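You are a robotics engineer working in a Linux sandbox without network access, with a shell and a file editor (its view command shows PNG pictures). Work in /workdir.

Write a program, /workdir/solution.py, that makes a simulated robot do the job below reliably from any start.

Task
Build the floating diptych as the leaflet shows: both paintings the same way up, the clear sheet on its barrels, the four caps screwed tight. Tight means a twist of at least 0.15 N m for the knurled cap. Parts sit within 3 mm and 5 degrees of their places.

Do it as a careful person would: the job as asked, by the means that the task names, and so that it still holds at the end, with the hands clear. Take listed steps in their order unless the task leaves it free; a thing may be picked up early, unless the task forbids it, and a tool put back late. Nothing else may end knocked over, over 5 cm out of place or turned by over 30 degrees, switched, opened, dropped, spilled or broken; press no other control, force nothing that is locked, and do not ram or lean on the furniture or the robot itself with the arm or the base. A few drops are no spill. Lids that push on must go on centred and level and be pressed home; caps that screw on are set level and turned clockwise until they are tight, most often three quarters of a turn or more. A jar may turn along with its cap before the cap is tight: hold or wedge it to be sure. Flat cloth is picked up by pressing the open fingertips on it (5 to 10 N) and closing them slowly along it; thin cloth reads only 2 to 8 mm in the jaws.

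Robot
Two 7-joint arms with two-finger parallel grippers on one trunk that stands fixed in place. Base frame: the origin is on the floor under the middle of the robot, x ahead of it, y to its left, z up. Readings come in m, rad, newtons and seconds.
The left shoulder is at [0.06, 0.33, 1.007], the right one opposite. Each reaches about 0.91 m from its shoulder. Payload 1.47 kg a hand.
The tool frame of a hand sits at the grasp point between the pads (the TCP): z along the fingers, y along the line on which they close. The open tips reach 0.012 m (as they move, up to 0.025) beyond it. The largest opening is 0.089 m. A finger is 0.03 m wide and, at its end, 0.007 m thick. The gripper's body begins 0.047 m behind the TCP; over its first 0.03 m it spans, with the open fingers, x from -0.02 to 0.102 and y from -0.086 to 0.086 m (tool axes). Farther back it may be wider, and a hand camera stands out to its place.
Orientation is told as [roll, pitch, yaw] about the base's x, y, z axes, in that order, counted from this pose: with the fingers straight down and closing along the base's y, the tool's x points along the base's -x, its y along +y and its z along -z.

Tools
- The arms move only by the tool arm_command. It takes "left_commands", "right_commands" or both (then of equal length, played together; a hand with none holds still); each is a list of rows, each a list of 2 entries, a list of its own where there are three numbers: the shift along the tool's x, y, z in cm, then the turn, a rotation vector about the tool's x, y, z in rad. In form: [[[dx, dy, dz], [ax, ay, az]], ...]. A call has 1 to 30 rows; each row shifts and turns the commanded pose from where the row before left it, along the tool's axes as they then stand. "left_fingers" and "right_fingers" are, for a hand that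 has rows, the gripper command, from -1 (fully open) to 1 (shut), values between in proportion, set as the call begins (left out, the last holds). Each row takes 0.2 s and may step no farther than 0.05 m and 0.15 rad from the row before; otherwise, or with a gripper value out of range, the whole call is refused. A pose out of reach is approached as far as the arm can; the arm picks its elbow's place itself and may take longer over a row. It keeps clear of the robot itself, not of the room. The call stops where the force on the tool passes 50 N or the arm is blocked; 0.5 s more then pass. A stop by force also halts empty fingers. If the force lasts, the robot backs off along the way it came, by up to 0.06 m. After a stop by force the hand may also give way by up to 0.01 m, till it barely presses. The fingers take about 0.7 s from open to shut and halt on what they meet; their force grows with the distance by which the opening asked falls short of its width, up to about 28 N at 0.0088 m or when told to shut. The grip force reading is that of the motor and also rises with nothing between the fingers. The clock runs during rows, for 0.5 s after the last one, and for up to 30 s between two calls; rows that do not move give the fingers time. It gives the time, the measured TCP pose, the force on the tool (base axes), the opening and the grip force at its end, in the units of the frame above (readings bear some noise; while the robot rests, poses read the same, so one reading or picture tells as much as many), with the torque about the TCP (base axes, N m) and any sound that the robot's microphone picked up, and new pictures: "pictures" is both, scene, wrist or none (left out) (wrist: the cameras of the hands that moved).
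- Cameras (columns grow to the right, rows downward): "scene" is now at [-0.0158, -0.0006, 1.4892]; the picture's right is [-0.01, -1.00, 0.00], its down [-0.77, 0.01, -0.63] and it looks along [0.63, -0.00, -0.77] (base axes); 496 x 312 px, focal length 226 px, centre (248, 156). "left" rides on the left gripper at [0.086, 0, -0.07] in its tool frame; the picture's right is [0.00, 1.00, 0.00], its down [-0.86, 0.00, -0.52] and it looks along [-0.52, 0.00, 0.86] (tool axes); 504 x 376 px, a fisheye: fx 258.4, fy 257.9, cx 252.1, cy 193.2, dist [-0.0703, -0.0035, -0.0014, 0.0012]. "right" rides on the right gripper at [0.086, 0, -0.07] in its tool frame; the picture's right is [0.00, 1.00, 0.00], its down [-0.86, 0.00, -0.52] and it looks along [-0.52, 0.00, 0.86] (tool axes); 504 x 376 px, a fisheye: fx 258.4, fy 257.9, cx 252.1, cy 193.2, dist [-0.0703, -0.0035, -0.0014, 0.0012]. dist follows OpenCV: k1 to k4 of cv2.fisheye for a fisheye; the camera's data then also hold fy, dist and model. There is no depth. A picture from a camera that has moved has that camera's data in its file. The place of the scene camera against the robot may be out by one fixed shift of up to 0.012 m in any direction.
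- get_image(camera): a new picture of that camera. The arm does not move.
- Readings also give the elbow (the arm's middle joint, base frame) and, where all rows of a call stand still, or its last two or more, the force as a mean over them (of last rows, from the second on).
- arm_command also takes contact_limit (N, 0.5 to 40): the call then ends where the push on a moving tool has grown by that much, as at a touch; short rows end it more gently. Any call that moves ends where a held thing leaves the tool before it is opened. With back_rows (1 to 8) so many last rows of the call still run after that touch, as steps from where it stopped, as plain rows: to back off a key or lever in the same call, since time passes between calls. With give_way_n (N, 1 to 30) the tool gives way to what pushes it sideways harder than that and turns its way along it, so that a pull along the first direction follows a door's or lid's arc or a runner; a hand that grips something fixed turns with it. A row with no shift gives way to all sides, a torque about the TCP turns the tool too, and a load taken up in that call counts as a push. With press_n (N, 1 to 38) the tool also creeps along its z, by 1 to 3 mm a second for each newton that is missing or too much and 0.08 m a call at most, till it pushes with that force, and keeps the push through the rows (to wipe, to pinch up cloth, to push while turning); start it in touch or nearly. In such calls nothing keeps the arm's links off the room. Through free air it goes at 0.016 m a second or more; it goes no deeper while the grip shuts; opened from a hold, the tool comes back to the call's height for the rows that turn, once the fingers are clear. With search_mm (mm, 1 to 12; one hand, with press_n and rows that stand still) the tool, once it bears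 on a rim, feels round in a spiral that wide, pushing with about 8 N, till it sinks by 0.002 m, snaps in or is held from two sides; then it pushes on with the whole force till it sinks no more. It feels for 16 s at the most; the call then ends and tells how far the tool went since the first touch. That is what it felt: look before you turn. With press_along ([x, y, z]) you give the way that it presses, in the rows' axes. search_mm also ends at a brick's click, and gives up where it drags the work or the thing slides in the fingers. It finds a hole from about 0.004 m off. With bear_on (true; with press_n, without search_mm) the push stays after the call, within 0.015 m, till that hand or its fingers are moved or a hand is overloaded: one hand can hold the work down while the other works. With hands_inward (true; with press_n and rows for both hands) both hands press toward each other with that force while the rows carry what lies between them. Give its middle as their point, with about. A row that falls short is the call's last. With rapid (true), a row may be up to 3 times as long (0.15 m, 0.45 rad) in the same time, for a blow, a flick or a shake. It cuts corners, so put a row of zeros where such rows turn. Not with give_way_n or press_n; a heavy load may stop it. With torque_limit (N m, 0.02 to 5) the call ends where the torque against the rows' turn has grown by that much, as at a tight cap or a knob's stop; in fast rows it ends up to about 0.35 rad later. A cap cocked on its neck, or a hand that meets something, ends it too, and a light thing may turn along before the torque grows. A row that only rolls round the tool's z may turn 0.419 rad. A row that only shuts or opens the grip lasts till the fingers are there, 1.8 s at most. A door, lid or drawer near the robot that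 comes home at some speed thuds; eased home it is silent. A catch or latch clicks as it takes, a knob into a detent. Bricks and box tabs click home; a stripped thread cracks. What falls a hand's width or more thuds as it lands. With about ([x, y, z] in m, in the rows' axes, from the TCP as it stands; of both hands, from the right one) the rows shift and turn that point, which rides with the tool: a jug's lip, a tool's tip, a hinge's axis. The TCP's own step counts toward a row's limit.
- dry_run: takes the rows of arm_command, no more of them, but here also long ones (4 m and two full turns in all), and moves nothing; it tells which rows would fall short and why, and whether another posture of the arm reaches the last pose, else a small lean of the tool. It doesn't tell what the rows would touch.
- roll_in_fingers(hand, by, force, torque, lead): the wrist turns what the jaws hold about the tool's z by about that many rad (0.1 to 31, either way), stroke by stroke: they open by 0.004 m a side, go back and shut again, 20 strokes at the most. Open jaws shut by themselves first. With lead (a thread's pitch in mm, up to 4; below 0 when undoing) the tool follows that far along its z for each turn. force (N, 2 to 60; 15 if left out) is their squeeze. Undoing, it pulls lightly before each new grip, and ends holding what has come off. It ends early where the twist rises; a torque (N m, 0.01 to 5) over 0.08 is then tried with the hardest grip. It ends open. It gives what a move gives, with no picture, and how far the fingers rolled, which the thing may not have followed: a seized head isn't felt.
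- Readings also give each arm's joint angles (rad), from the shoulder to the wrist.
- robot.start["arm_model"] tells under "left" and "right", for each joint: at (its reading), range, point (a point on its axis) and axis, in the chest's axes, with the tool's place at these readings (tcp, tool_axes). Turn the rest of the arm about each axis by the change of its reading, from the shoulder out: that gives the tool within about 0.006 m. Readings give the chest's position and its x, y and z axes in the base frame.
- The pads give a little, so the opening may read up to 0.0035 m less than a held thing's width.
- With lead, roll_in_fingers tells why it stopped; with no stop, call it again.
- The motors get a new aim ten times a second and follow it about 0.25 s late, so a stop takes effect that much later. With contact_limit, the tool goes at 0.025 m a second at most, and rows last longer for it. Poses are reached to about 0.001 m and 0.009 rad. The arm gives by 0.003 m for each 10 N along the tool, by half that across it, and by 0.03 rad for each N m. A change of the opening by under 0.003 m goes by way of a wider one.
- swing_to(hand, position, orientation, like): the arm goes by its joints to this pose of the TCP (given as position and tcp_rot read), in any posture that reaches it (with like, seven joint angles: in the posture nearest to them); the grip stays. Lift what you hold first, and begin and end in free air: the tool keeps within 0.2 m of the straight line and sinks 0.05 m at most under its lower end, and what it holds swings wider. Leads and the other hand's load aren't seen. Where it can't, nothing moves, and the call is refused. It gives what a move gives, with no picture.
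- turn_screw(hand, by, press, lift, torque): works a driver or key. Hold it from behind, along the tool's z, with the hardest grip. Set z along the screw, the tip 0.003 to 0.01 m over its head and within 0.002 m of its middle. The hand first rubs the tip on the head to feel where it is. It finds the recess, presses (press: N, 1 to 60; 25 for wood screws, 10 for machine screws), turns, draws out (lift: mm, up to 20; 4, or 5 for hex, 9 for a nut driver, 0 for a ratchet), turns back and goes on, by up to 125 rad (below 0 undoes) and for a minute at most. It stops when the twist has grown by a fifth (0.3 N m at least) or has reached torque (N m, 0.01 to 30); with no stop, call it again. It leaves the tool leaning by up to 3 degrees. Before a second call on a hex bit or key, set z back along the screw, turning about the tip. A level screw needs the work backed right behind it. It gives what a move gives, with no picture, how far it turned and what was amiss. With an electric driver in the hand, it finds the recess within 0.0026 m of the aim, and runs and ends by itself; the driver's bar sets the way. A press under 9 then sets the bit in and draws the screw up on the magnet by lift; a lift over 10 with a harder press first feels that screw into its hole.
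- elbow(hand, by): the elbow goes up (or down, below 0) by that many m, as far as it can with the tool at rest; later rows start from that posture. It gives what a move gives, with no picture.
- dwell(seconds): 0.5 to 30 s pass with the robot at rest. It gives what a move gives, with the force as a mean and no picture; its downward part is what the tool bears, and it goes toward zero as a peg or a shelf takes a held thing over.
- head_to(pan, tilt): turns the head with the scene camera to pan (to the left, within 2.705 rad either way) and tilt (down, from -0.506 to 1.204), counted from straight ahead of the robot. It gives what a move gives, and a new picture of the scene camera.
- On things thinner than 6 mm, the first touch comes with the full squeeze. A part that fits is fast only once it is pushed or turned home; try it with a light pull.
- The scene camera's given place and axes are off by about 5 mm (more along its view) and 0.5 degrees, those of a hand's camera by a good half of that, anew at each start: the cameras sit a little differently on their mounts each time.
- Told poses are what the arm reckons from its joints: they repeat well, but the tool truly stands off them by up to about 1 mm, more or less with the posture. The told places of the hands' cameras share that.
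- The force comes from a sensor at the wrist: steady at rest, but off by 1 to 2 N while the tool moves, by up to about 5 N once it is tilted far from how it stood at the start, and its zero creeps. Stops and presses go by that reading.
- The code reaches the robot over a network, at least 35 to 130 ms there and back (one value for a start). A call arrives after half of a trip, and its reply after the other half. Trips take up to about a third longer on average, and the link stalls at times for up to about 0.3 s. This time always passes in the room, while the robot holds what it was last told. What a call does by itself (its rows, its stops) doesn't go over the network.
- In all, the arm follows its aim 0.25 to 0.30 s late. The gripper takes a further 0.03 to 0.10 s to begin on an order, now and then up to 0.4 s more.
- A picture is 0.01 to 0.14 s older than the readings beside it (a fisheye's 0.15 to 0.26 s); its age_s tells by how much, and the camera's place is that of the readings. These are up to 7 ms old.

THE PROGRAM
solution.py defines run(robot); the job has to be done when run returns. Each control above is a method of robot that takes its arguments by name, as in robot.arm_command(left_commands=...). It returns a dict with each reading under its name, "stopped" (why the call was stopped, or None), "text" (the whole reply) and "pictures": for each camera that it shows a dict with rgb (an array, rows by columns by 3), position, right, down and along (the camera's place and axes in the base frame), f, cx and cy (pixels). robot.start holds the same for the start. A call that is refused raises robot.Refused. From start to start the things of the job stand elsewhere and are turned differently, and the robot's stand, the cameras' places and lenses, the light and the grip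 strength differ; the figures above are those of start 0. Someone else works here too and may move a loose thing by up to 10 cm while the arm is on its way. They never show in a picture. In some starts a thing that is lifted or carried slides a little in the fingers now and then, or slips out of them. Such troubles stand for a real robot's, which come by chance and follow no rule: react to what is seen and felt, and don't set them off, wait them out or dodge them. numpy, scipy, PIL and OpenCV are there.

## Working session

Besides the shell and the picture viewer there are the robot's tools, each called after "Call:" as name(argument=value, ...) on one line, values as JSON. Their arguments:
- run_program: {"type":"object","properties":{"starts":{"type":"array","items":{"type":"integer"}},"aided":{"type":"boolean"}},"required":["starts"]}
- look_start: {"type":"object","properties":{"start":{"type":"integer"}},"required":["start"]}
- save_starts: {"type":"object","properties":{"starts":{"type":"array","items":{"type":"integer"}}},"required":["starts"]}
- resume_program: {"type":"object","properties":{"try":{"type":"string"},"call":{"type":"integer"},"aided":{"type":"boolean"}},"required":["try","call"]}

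Start 0 reads:
clock: 0.0
left_position: [0.4507, 0.1052, 1.0171]
left_tcp_rot: [0.0, 0.0, 0.0]
left_force: [0.0, 0.0, 0.0]
left_ft_torque: [0.0, 0.0, 0.0]
left_width: 0.0889
left_grasp_force: 0.0
left_joint angles: [0.476, -0.091, 0.044, 1.997, 0.003, 1.236, -2.623]
left_elbow: [0.0819, 0.3161, 1.3038]
right_position: [0.328, -0.628, 1.0987]
right_tcp_rot: [0.0, -0.002, 0.0]
right_force: [0.0, 0.0, 0.0]
right_ft_torque: [0.0, 0.0, 0.0]
right_width: 0.0889
right_grasp_force: 0.1
right_joint angles: [-0.787, -0.258, -0.044, 1.932, -0.01, 1.466, 2.314]
right_elbow: [0.041, -0.3139, 1.3041]
chest position: [0.0, -0.0, 1.007]
chest axes: [[1.0, -0.0002, 0.0], [0.0002, 1.0, 0.0], [0.0, 0.0, 1.0]]
head pan, tilt: [-0.007, 0.885]
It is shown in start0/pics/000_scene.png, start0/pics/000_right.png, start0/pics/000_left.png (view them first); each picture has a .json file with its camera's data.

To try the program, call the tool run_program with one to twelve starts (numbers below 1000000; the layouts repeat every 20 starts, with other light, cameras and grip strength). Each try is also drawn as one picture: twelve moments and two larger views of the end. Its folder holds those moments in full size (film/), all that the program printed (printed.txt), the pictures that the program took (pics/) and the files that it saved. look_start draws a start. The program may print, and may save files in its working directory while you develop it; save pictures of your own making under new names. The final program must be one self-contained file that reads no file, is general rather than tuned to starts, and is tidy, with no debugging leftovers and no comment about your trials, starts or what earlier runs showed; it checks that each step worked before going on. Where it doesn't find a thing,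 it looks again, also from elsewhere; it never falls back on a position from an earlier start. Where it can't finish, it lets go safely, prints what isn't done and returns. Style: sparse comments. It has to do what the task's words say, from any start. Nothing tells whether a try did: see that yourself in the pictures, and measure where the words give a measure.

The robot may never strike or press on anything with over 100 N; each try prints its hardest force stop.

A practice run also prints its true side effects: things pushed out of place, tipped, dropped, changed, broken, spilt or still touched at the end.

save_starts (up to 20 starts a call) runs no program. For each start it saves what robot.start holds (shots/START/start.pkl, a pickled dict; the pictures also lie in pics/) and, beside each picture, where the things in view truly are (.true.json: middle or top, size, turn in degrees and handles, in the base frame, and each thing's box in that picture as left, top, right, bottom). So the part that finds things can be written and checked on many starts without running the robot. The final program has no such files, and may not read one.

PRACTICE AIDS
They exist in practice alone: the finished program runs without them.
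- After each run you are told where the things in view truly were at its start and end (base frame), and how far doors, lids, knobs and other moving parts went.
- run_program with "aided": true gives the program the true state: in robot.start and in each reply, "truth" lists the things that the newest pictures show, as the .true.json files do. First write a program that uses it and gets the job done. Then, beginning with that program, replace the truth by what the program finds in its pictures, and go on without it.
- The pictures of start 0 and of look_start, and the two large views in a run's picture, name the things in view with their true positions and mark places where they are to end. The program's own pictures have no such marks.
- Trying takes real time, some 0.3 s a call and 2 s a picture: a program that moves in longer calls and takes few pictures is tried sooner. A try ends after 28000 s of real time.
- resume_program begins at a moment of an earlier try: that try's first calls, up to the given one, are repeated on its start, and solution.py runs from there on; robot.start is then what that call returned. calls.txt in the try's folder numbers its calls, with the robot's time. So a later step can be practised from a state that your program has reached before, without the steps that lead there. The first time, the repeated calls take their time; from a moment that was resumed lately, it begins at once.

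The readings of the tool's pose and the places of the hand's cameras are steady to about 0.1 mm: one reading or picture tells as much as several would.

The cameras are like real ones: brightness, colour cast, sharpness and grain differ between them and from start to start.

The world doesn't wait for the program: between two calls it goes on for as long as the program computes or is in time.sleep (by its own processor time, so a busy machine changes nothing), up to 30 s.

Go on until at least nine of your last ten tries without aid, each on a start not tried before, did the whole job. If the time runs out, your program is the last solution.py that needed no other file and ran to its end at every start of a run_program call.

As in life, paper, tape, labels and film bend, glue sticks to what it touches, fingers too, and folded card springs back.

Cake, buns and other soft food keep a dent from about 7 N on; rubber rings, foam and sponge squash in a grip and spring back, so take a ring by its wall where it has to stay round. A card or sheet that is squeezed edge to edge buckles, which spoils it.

```bash
cd /workdir; ls -laR . | head -50; cat start0/pics/*.json; nproc; python3 -c "import cv2, scipy, numpy; print(cv2.__version__, scipy.__version__, numpy.__version__)"
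```

```text
.:
total 16
drwxr-xr-x  4 agent agent 4096 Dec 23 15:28 .
drwxr-xr-x 22 root  root  4096 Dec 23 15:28 ..
drwxr-xr-x  2 agent agent 4096 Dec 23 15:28 pics
drwxr-xr-x  3 agent agent 4096 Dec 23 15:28 start0

./pics:
total 8
drwxr-xr-x 2 agent agent 4096 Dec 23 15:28 .
drwxr-xr-x 4 agent agent 4096 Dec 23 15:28 ..

./start0:
total 12
drwxr-xr-x 3 agent agent 4096 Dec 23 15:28 .
drwxr-xr-x 4 agent agent 4096 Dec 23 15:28 ..
drwxr-xr-x 2 agent agent 4096 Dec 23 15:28 pics

./start0/pics:
total 764
drwxr-xr-x 2 agent agent   4096 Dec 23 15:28 .
drwxr-xr-x 3 agent agent   4096 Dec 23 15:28 ..
-rw-r--r-- 1 agent agent    270 Jan  1  1970 000_left.json
-rw-r--r-- 1 agent agent 308844 Jan  1  1970 000_left.png
-rw-r--r-- 1 agent agent    274 Jan  1  1970 000_right.json
-rw-r--r-- 1 agent agent 229272 Jan  1  1970 000_right.png
-rw-r--r-- 1 agent agent    197 Jan  1  1970 000_scene.json
-rw-r--r-- 1 agent agent 219232 Jan  1  1970 000_scene.png
{"position": [0.3639, 0.1051, 1.0867], "right": [0.002, 1.0, 0.0011], "down": [0.8562, -0.0022, 0.5167], "along": [0.5167, -0.0, -0.8562], "f": 258.4, "cx": 252.1, "cy": 193.2, "fy": 257.9, "dist": [-0.0703, -0.0035, -0.0014, 0.0012], "model": "fisheye", "age_s": 0.236}{"position": [0.2415, -0.6284, 1.169], "right": [0.0019, 1.0, 0.0004], "down": [0.8552, -0.0019, 0.5181], "along": [0.5181, -0.0007, -0.8552], "f": 258.4, "cx": 252.1, "cy": 193.2, "fy": 257.9, "dist": [-0.0703, -0.0035, -0.0014, 0.0012], "model": "fisheye", "age_s": 0.227}{"position": [-0.0158, -0.0006, 1.4892], "right": [-0.0072, -1.0, 0.0], "down": [-0.7737, 0.0056, -0.6335], "along": [0.6335, -0.0045, -0.7737], "f": 225.9, "cx": 248.0, "cy": 156.0, "age_s": 0.04}2
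4.12.0 1.16.1 2.3.5
```

View /workdir/start0/pics/000_scene.png

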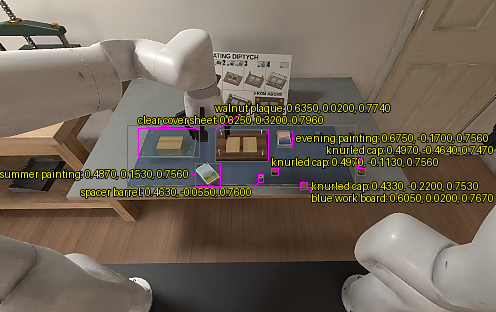

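View /workdir/start0/pics/000_right.png

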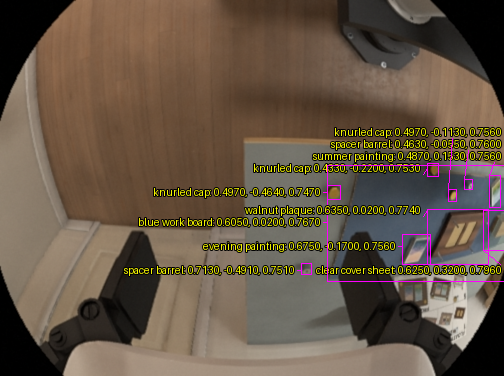

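View /workdir/start0/pics/000_left.png

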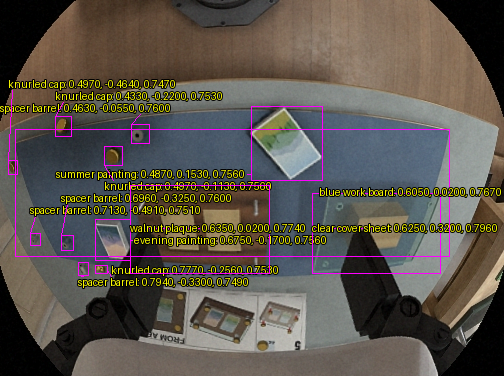

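Call:
save_starts(starts=[0,1,2,3,4,5,6,7,8,9,10,11,12,13,14,15,16,17,18,19])

```text
shots/0: start.pkl, pics/000_scene.true.json, pics/000_right.true.json, pics/000_left.true.json
shots/1: start.pkl, pics/000_scene.true.json, pics/000_right.true.json, pics/000_left.true.json
shots/2: start.pkl, pics/000_scene.true.json, pics/000_right.true.json, pics/000_left.true.json
shots/3: start.pkl, pics/000_scene.true.json, pics/000_right.true.json, pics/000_left.true.json
shots/4: start.pkl, pics/000_scene.true.json, pics/000_right.true.json, pics/000_left.true.json
shots/5: start.pkl, pics/000_scene.true.json, pics/000_right.true.json, pics/000_left.true.json
shots/6: start.pkl, pics/000_scene.true.json, pics/000_right.true.json, pics/000_left.true.json
shots/7: start.pkl, pics/000_scene.true.json, pics/000_right.true.json, pics/000_left.true.json
shots/8: start.pkl, pics/000_scene.true.json, pics/000_right.true.json, pics/000_left.true.json
shots/9: start.pkl, pics/000_scene.true.json, pics/000_right.true.json, pics/000_left.true.json
shots/10: start.pkl, pics/000_scene.true.json, pics/000_right.true.json, pics/000_left.true.json
shots/11: start.pkl, pics/000_scene.true.json, pics/000_right.true.json, pics/000_left.true.json
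shots/12: start.pkl, pics/000_scene.true.json, pics/000_right.true.json, pics/000_left.true.json
shots/13: start.pkl, pics/000_scene.true.json, pics/000_right.true.json, pics/000_left.true.json
shots/14: start.pkl, pics/000_scene.true.json, pics/000_right.true.json, pics/000_left.true.json
shots/15: start.pkl, pics/000_scene.true.json, pics/000_right.true.json, pics/000_left.true.json
shots/16: start.pkl, pics/000_scene.true.json, pics/000_right.true.json, pics/000_left.true.json
shots/17: start.pkl, pics/000_scene.true.json, pics/000_right.true.json, pics/000_left.true.json
shots/18: start.pkl, pics/000_scene.true.json, pics/000_right.true.json, pics/000_left.true.json
shots/19: start.pkl, pics/000_scene.true.json, pics/000_right.true.json, pics/000_left.true.json
```

Call:
look_start(start=1)

```text
clock: 0.0
left_position: [0.4298, 0.1718, 1.0018]
left_tcp_rot: [0.0, -0.002, -0.004]
left_force: [0.0, 0.0, 0.0]
left_ft_torque: [0.0, 0.0, 0.0]
left_width: 0.0888
left_grasp_force: 0.0
left_joint angles: [0.681, -0.257, -0.251, 2.199, -0.068, 1.189, -2.681]
left_elbow: [0.0489, 0.3559, 1.303]
right_position: [0.402, -0.2299, 1.0761]
right_tcp_rot: [-0.002, 0.0, -0.002]
right_force: [0.0, 0.0, 0.0]
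right_ft_torque: [0.0, 0.0, 0.0]
right_width: 0.0888
right_grasp_force: 0.1
right_joint angles: [1.351, -0.648, -0.761, 2.108, -0.431, 1.539, -2.426]
right_elbow: [0.063, -0.481, 1.264]
chest position: [0.0001, -0.0001, 1.0069]
chest axes: [[1.0, -0.0002, 0.0], [0.0002, 1.0, 0.0], [0.0, 0.0, 1.0]]
head pan, tilt: [0.079, 0.932]
pictures: runs/002_start1/pics/000_scene.png, runs/002_start1/pics/000_right.png, runs/002_start1/pics/000_left.png
```

```bash
cd /workdir; ls shots/0 shots/0/pics; cat shots/0/pics/000_left.true.json; echo; cat shots/0/pics/000_scene.true.json; python3 -c "
import pickle
d=pickle.load(open('shots/0/start.pkl','rb'))
for k,v in d.items():
    if k=='pictures':
        for c,p in v.items(): print(c,{a:(b if a!='rgb' else b.shape) for a,b in p.items()})
    else: print(k,repr(v))
"
```

```text
shots/0:
pics
start.pkl

shots/0/pics:
000_left.json
000_left.png
000_left.true.json
000_right.json
000_right.png
000_right.true.json
000_scene.json
000_scene.png
000_scene.true.json
{"time_s": 0.0, "things": [{"name": "summer painting", "centre": [0.487, 0.153, 0.756], "size": [0.056, 0.09, 0.015], "yaw": -51.0, "tilt": 0, "foot_top_z": [0.749, 0.764], "box": [251, 106, 322, 180]}, {"name": "evening painting", "centre": [0.675, -0.17, 0.756], "size": [0.056, 0.09, 0.015], "yaw": -90.0, "tilt": 0, "foot_top_z": [0.749, 0.764], "box": [95, 219, 130, 260]}, {"name": "clear cover sheet", "centre": [0.625, 0.32, 0.796], "size": [0.22, 0.16, 0.004], "yaw": -90.0, "tilt": 0, "foot_top_z": [0.794, 0.798], "box": [312, 193, 440, 273]}, {"name": "spacer barrel", "centre": [0.713, -0.491, 0.751], "size": [0.019, 0.018, 0.022], "yaw": 164.0, "tilt": 0, "foot_top_z": [0.74, 0.762], "box": [30, 233, 40, 245]}, {"name": "spacer barrel", "centre": [0.463, -0.055, 0.76], "size":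 [0.019, 0.018, 0.022], "yaw": 145.0, "tilt": 0, "foot_top_z": [0.749, 0.771], "box": [131, 124, 149, 143]}, {"name": "spacer barrel", "centre": [0.794, -0.33, 0.749], "size": [0.019, 0.018, 0.022], "yaw": 93.0, "tilt": 90, "foot_top_z": [0.737, 0.761], "box": [78, 262, 88, 275]}, {"name": "spacer barrel", "centre": [0.696, -0.325, 0.76], "size": [0.019, 0.018, 0.022], "yaw": -179.0, "tilt": 0, "foot_top_z": [0.749, 0.771], "box": [61, 235, 73, 250]}, {"name": "knurled cap", "centre": [0.497, -0.113, 0.756], "size": [0.025, 0.025, 0.014], "yaw": -62.0, "tilt": 0, "foot_top_z": [0.749, 0.763], "box": [104, 146, 122, 165]}, {"name": "knurled cap", "centre": [0.433, -0.22, 0.753], "size": [0.025, 0.025, 0.014], "yaw": -61.0, "tilt": 33, "foot_top_z": [0.737, 0.768], "box": [55, 116, 71, 136]}, {"name": "knurled cap", "centre": [0.497, -0.464, 0.747], "size": [0.025, 0.025, 0.014], "yaw": 152.0, "tilt": 0, "foot_top_z": [0.74, 0.754], "box": [8, 160, 17, 174]}, {"name": "knurled cap", "centre": [0.777, -0.256, 0.753], "size": [0.025, 0.025, 0.014], "yaw": -141.0, "tilt": 32, "foot_top_z": [0.737, 0.768], "box": [95, 265, 107, 273]}, {"name": "blue work board", "centre": [0.605, 0.02, 0.767], "size": [0.88, 0.33, 0.054], "yaw": -90.0, "tilt": 0, "foot_top_z": [0.74, 0.794], "box": [15, 129, 449, 256]}, {"name": "walnut plaque", "centre": [0.635, 0.02, 0.774], "size": [0.22, 0.16, 0.051], "yaw": -90.0, "tilt": 0, "foot_top_z": [0.749, 0.8], "box": [130, 185, 269, 273]}]}
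{"time_s": 0.0, "things": [{"name": "summer painting", "centre": [0.487, 0.153, 0.756], "size": [0.056, 0.09, 0.015], "yaw": -51.0, "tilt": 0, "foot_top_z": [0.749, 0.764], "box": [195, 163, 220, 186]}, {"name": "evening painting", "centre": [0.675, -0.17, 0.756], "size": [0.056, 0.09, 0.015], "yaw": -90.0, "tilt": 0, "foot_top_z": [0.749, 0.764], "box": [277, 131, 292, 147]}, {"name": "clear cover sheet", "centre": [0.625, 0.32, 0.796], "size": [0.22, 0.16, 0.004], "yaw": -90.0, "tilt": 0, "foot_top_z": [0.794, 0.798], "box": [138, 128, 199, 157]}, {"name": "spacer barrel", "centre": [0.713, -0.491, 0.751], "size": [0.019, 0.018, 0.022], "yaw": 164.0, "tilt": 0, "foot_top_z": [0.74, 0.762]}, {"name": "spacer barrel", "centre": [0.463, -0.055, 0.76], "size": [0.019, 0.018, 0.022], "yaw": 145.0, "tilt": 0, "foot_top_z": [0.749, 0.771], "box": [258, 174, 263, 182]}, {"name": "spacer barrel", "centre": [0.794, -0.33, 0.749], "size": [0.019, 0.018, 0.022], "yaw": 93.0, "tilt": 90, "foot_top_z": [0.737, 0.761]}, {"name": "spacer barrel", "centre": [0.696, -0.325, 0.76], "size": [0.019, 0.018, 0.022], "yaw": -179.0, "tilt": 0, "foot_top_z": [0.749, 0.771]}, {"name": "knurled cap", "centre": [0.497, -0.113, 0.756], "size": [0.025, 0.025, 0.014], "yaw": -62.0, "tilt": 0, "foot_top_z": [0.749, 0.763], "box": [271, 168, 278, 175]}, {"name": "knurled cap", "centre": [0.433, -0.22, 0.753], "size": [0.025, 0.025, 0.014], "yaw": -61.0, "tilt": 33, "foot_top_z": [0.737, 0.768], "box": [300, 182, 307, 189]}, {"name": "knurled cap", "centre": [0.497, -0.464, 0.747], "size": [0.025, 0.025, 0.014], "yaw": 152.0, "tilt": 0, "foot_top_z": [0.74, 0.754], "box": [357, 168, 365, 175]}, {"name": "knurled cap", "centre": [0.777, -0.256, 0.753], "size": [0.025, 0.025, 0.014], "yaw": -141.0, "tilt":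 32, "foot_top_z": [0.737, 0.768]}, {"name": "blue work board", "centre": [0.605, 0.02, 0.767], "size": [0.88, 0.33, 0.054], "yaw": -90.0, "tilt": 0, "foot_top_z": [0.74, 0.794], "box": [127, 125, 355, 187]}, {"name": "walnut plaque", "centre": [0.635, 0.02, 0.774], "size": [0.22, 0.16, 0.051], "yaw": -90.0, "tilt": 0, "foot_top_z": [0.749, 0.8], "box": [215, 129, 268, 161]}]}stopped None
text 'clock: 0.0\nleft_position: [0.4507, 0.1052, 1.0171]\nleft_tcp_rot: [0.0, 0.0, 0.0]\nleft_force: [0.0, 0.0, 0.0]\nleft_ft_torque: [0.0, 0.0, 0.0]\nleft_width: 0.0889\nleft_grasp_force: 0.0\nleft_joint angles: [0.476, -0.091, 0.044, 1.997, 0.003, 1.236, -2.623]\nleft_elbow: [0.0819, 0.3161, 1.3038]\nright_position: [0.328, -0.628, 1.0987]\nright_tcp_rot: [0.0, -0.002, 0.0]\nright_force: [0.0, 0.0, 0.0]\nright_ft_torque: [0.0, 0.0, 0.0]\nright_width: 0.0889\nright_grasp_force: 0.1\nright_joint angles: [-0.787, -0.258, -0.044, 1.932, -0.01, 1.466, 2.314]\nright_elbow: [0.041, -0.3139, 1.3041]\nchest position: [0.0, -0.0, 1.007]\nchest axes: [[1.0, -0.0002, 0.0], [0.0002, 1.0, 0.0], [0.0, 0.0, 1.0]]\nhead pan, tilt: [-0.007, 0.885]'
clock 0.0
left_position [0.4507, 0.1052, 1.0171]
left_tcp_rot [0.0, 0.0, 0.0]
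left_force [0.0, 0.0, 0.0]
left_ft_torque [0.0, 0.0, 0.0]
left_width 0.0889
left_grasp_force 0.0
left_joint angles [0.476, -0.091, 0.044, 1.997, 0.003, 1.236, -2.623]
left_elbow [0.0819, 0.3161, 1.3038]
right_position [0.328, -0.628, 1.0987]
right_tcp_rot [0.0, -0.002, 0.0]
right_force [0.0, 0.0, 0.0]
right_ft_torque [0.0, 0.0, 0.0]
right_width 0.0889
right_grasp_force 0.1
right_joint angles [-0.787, -0.258, -0.044, 1.932, -0.01, 1.466, 2.314]
right_elbow [0.041, -0.3139, 1.3041]
chest position [0.0, -0.0, 1.007]
chest axes [[1.0, -0.0002, 0.0], [0.0002, 1.0, 0.0], [0.0, 0.0, 1.0]]
head pan, tilt [-0.007, 0.885]
scene {'position': array([-1.5800e-02, -6.0000e-04,  1.4892e+00]), 'right': array([-0.0072, -1.    ,  0.    ]), 'down': array([-0.7737,  0.0056, -0.6335]), 'along': array([ 0.6335, -0.0045, -0.7737]), 'f': 225.9, 'cx': 248.0, 'cy': 156.0, 'age_s': 0.04, 'rgb': (312, 496, 3)}
right {'position': array([ 0.2415, -0.6284,  1.169 ]), 'right': array([1.9e-03, 1.0e+00, 4.0e-04]), 'down': array([ 0.8552, -0.0019,  0.5181]), 'along': array([ 5.181e-01, -7.000e-04, -8.552e-01]), 'f': 258.4, 'cx': 252.1, 'cy': 193.2, 'fy': 257.9, 'dist': array([-0.0703, -0.0035, -0.0014,  0.0012]), 'model': 'fisheye', 'age_s': 0.227, 'rgb': (376, 504, 3)}
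left {'position': array([0.3639, 0.1051, 1.0867]), 'right': array([0.002 , 1.    , 0.0011]), 'down': array([ 0.8562, -0.0022,  0.5167]), 'along': array([ 0.5167, -0.    , -0.8562]), 'f': 258.4, 'cx': 252.1, 'cy': 193.2, 'fy': 257.9, 'dist': array([-0.0703, -0.0035, -0.0014,  0.0012]), 'model': 'fisheye', 'age_s': 0.236, 'rgb': (376, 504, 3)}
arm_model {'left': {'at': [0.47665, -0.09041, 0.04346, 1.99718, 0.00419, 1.23517, -2.62306], 'range': [[-3.05433, 3.05433], [-2.02458, 2.05949], [-3.05433, 3.05433], [-0.05236, 3.15905], [-3.05433, 3.05433], [-1.65806, 3.10669], [-3.05433, 3.05433]], 'point': [[0.06, 0.33, 0.0], [0.06, 0.33, 0.0], [0.0365, 0.3421, 0.2918], [0.0818, 0.3162, 0.2965], [0.3847, 0.1429, 0.2568], [0.3847, 0.1429, 0.2568], [0.4507, 0.1053, 0.1598]], 'axis': [[0.0, 0.0, -1.0], [0.4588, 0.8885, 0.0], [0.0803, -0.0415, -0.9959], [0.4968, 0.8678, 0.0039], [-0.82, 0.4679, 0.3297], [0.4956, 0.8685, -0.0001], [0.0003, -0.0001, 1.0]], 'slides': [False, False, False, False, False, False, False], 'tcp': [0.4506, 0.1053, 0.01], 'tool_axes': [[-1.0, 0.0, 0.0003], [0.0, 1.0, 0.0001], [-0.0003, 0.0001, -1.0]]}, 'right': {'at': [-0.78732, -0.25918, -0.04346, 1.93278, -0.01065, 1.46643, 2.31361], 'range': [[-3.05433, 3.05433], [-2.02458, 2.05949], [-3.05433, 3.05433], [-0.05236, 3.15905], [-3.05433, 3.05433], [-1.65806, 3.10669], [-3.05433, 3.05433]], 'point': [[0.06, -0.33, 0.0], [0.06, -0.33, 0.0], [0.007, -0.2768, 0.2832], [0.0412, -0.3143, 0.2967], [0.2763, -0.5718, 0.3385], [0.2763, -0.5718, 0.3385], [0.3279, -0.6278, 0.2416]], 'axis': [[0.0, 0.0, 1.0], [0.7085, 0.7057, 0.0], [-0.1808, 0.1815, 0.9666], [0.7374, 0.6754, 0.0111], [0.6727, -0.7327, -0.1029], [0.7367, 0.6762, 0.0006], [0.0013, -0.0006, -1.0]], 'slides': [False, False, False, False, False, False, False], 'tcp':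 [0.328, -0.6279, 0.0918], 'tool_axes': [[-1.0, 0.0001, -0.0013], [0.0001, 1.0, -0.0006], [0.0013, -0.0006, -1.0]]}}
```

```bash
cd /workdir; mkdir -p v; python3 -c "
from PIL import Image
import pickle
d=pickle.load(open('shots/0/start.pkl','rb'))
im=Image.fromarray(d['pictures']['scene']['rgb']).crop((90,30,400,220)).resize((1550,950),Image.LANCZOS); im.save('v/a.png')
im=Image.fromarray(d['pictures']['left']['rgb']).resize((1512,1128),Image.LANCZOS); im.save('v/b.png')
"
```

```text
(no output)
```

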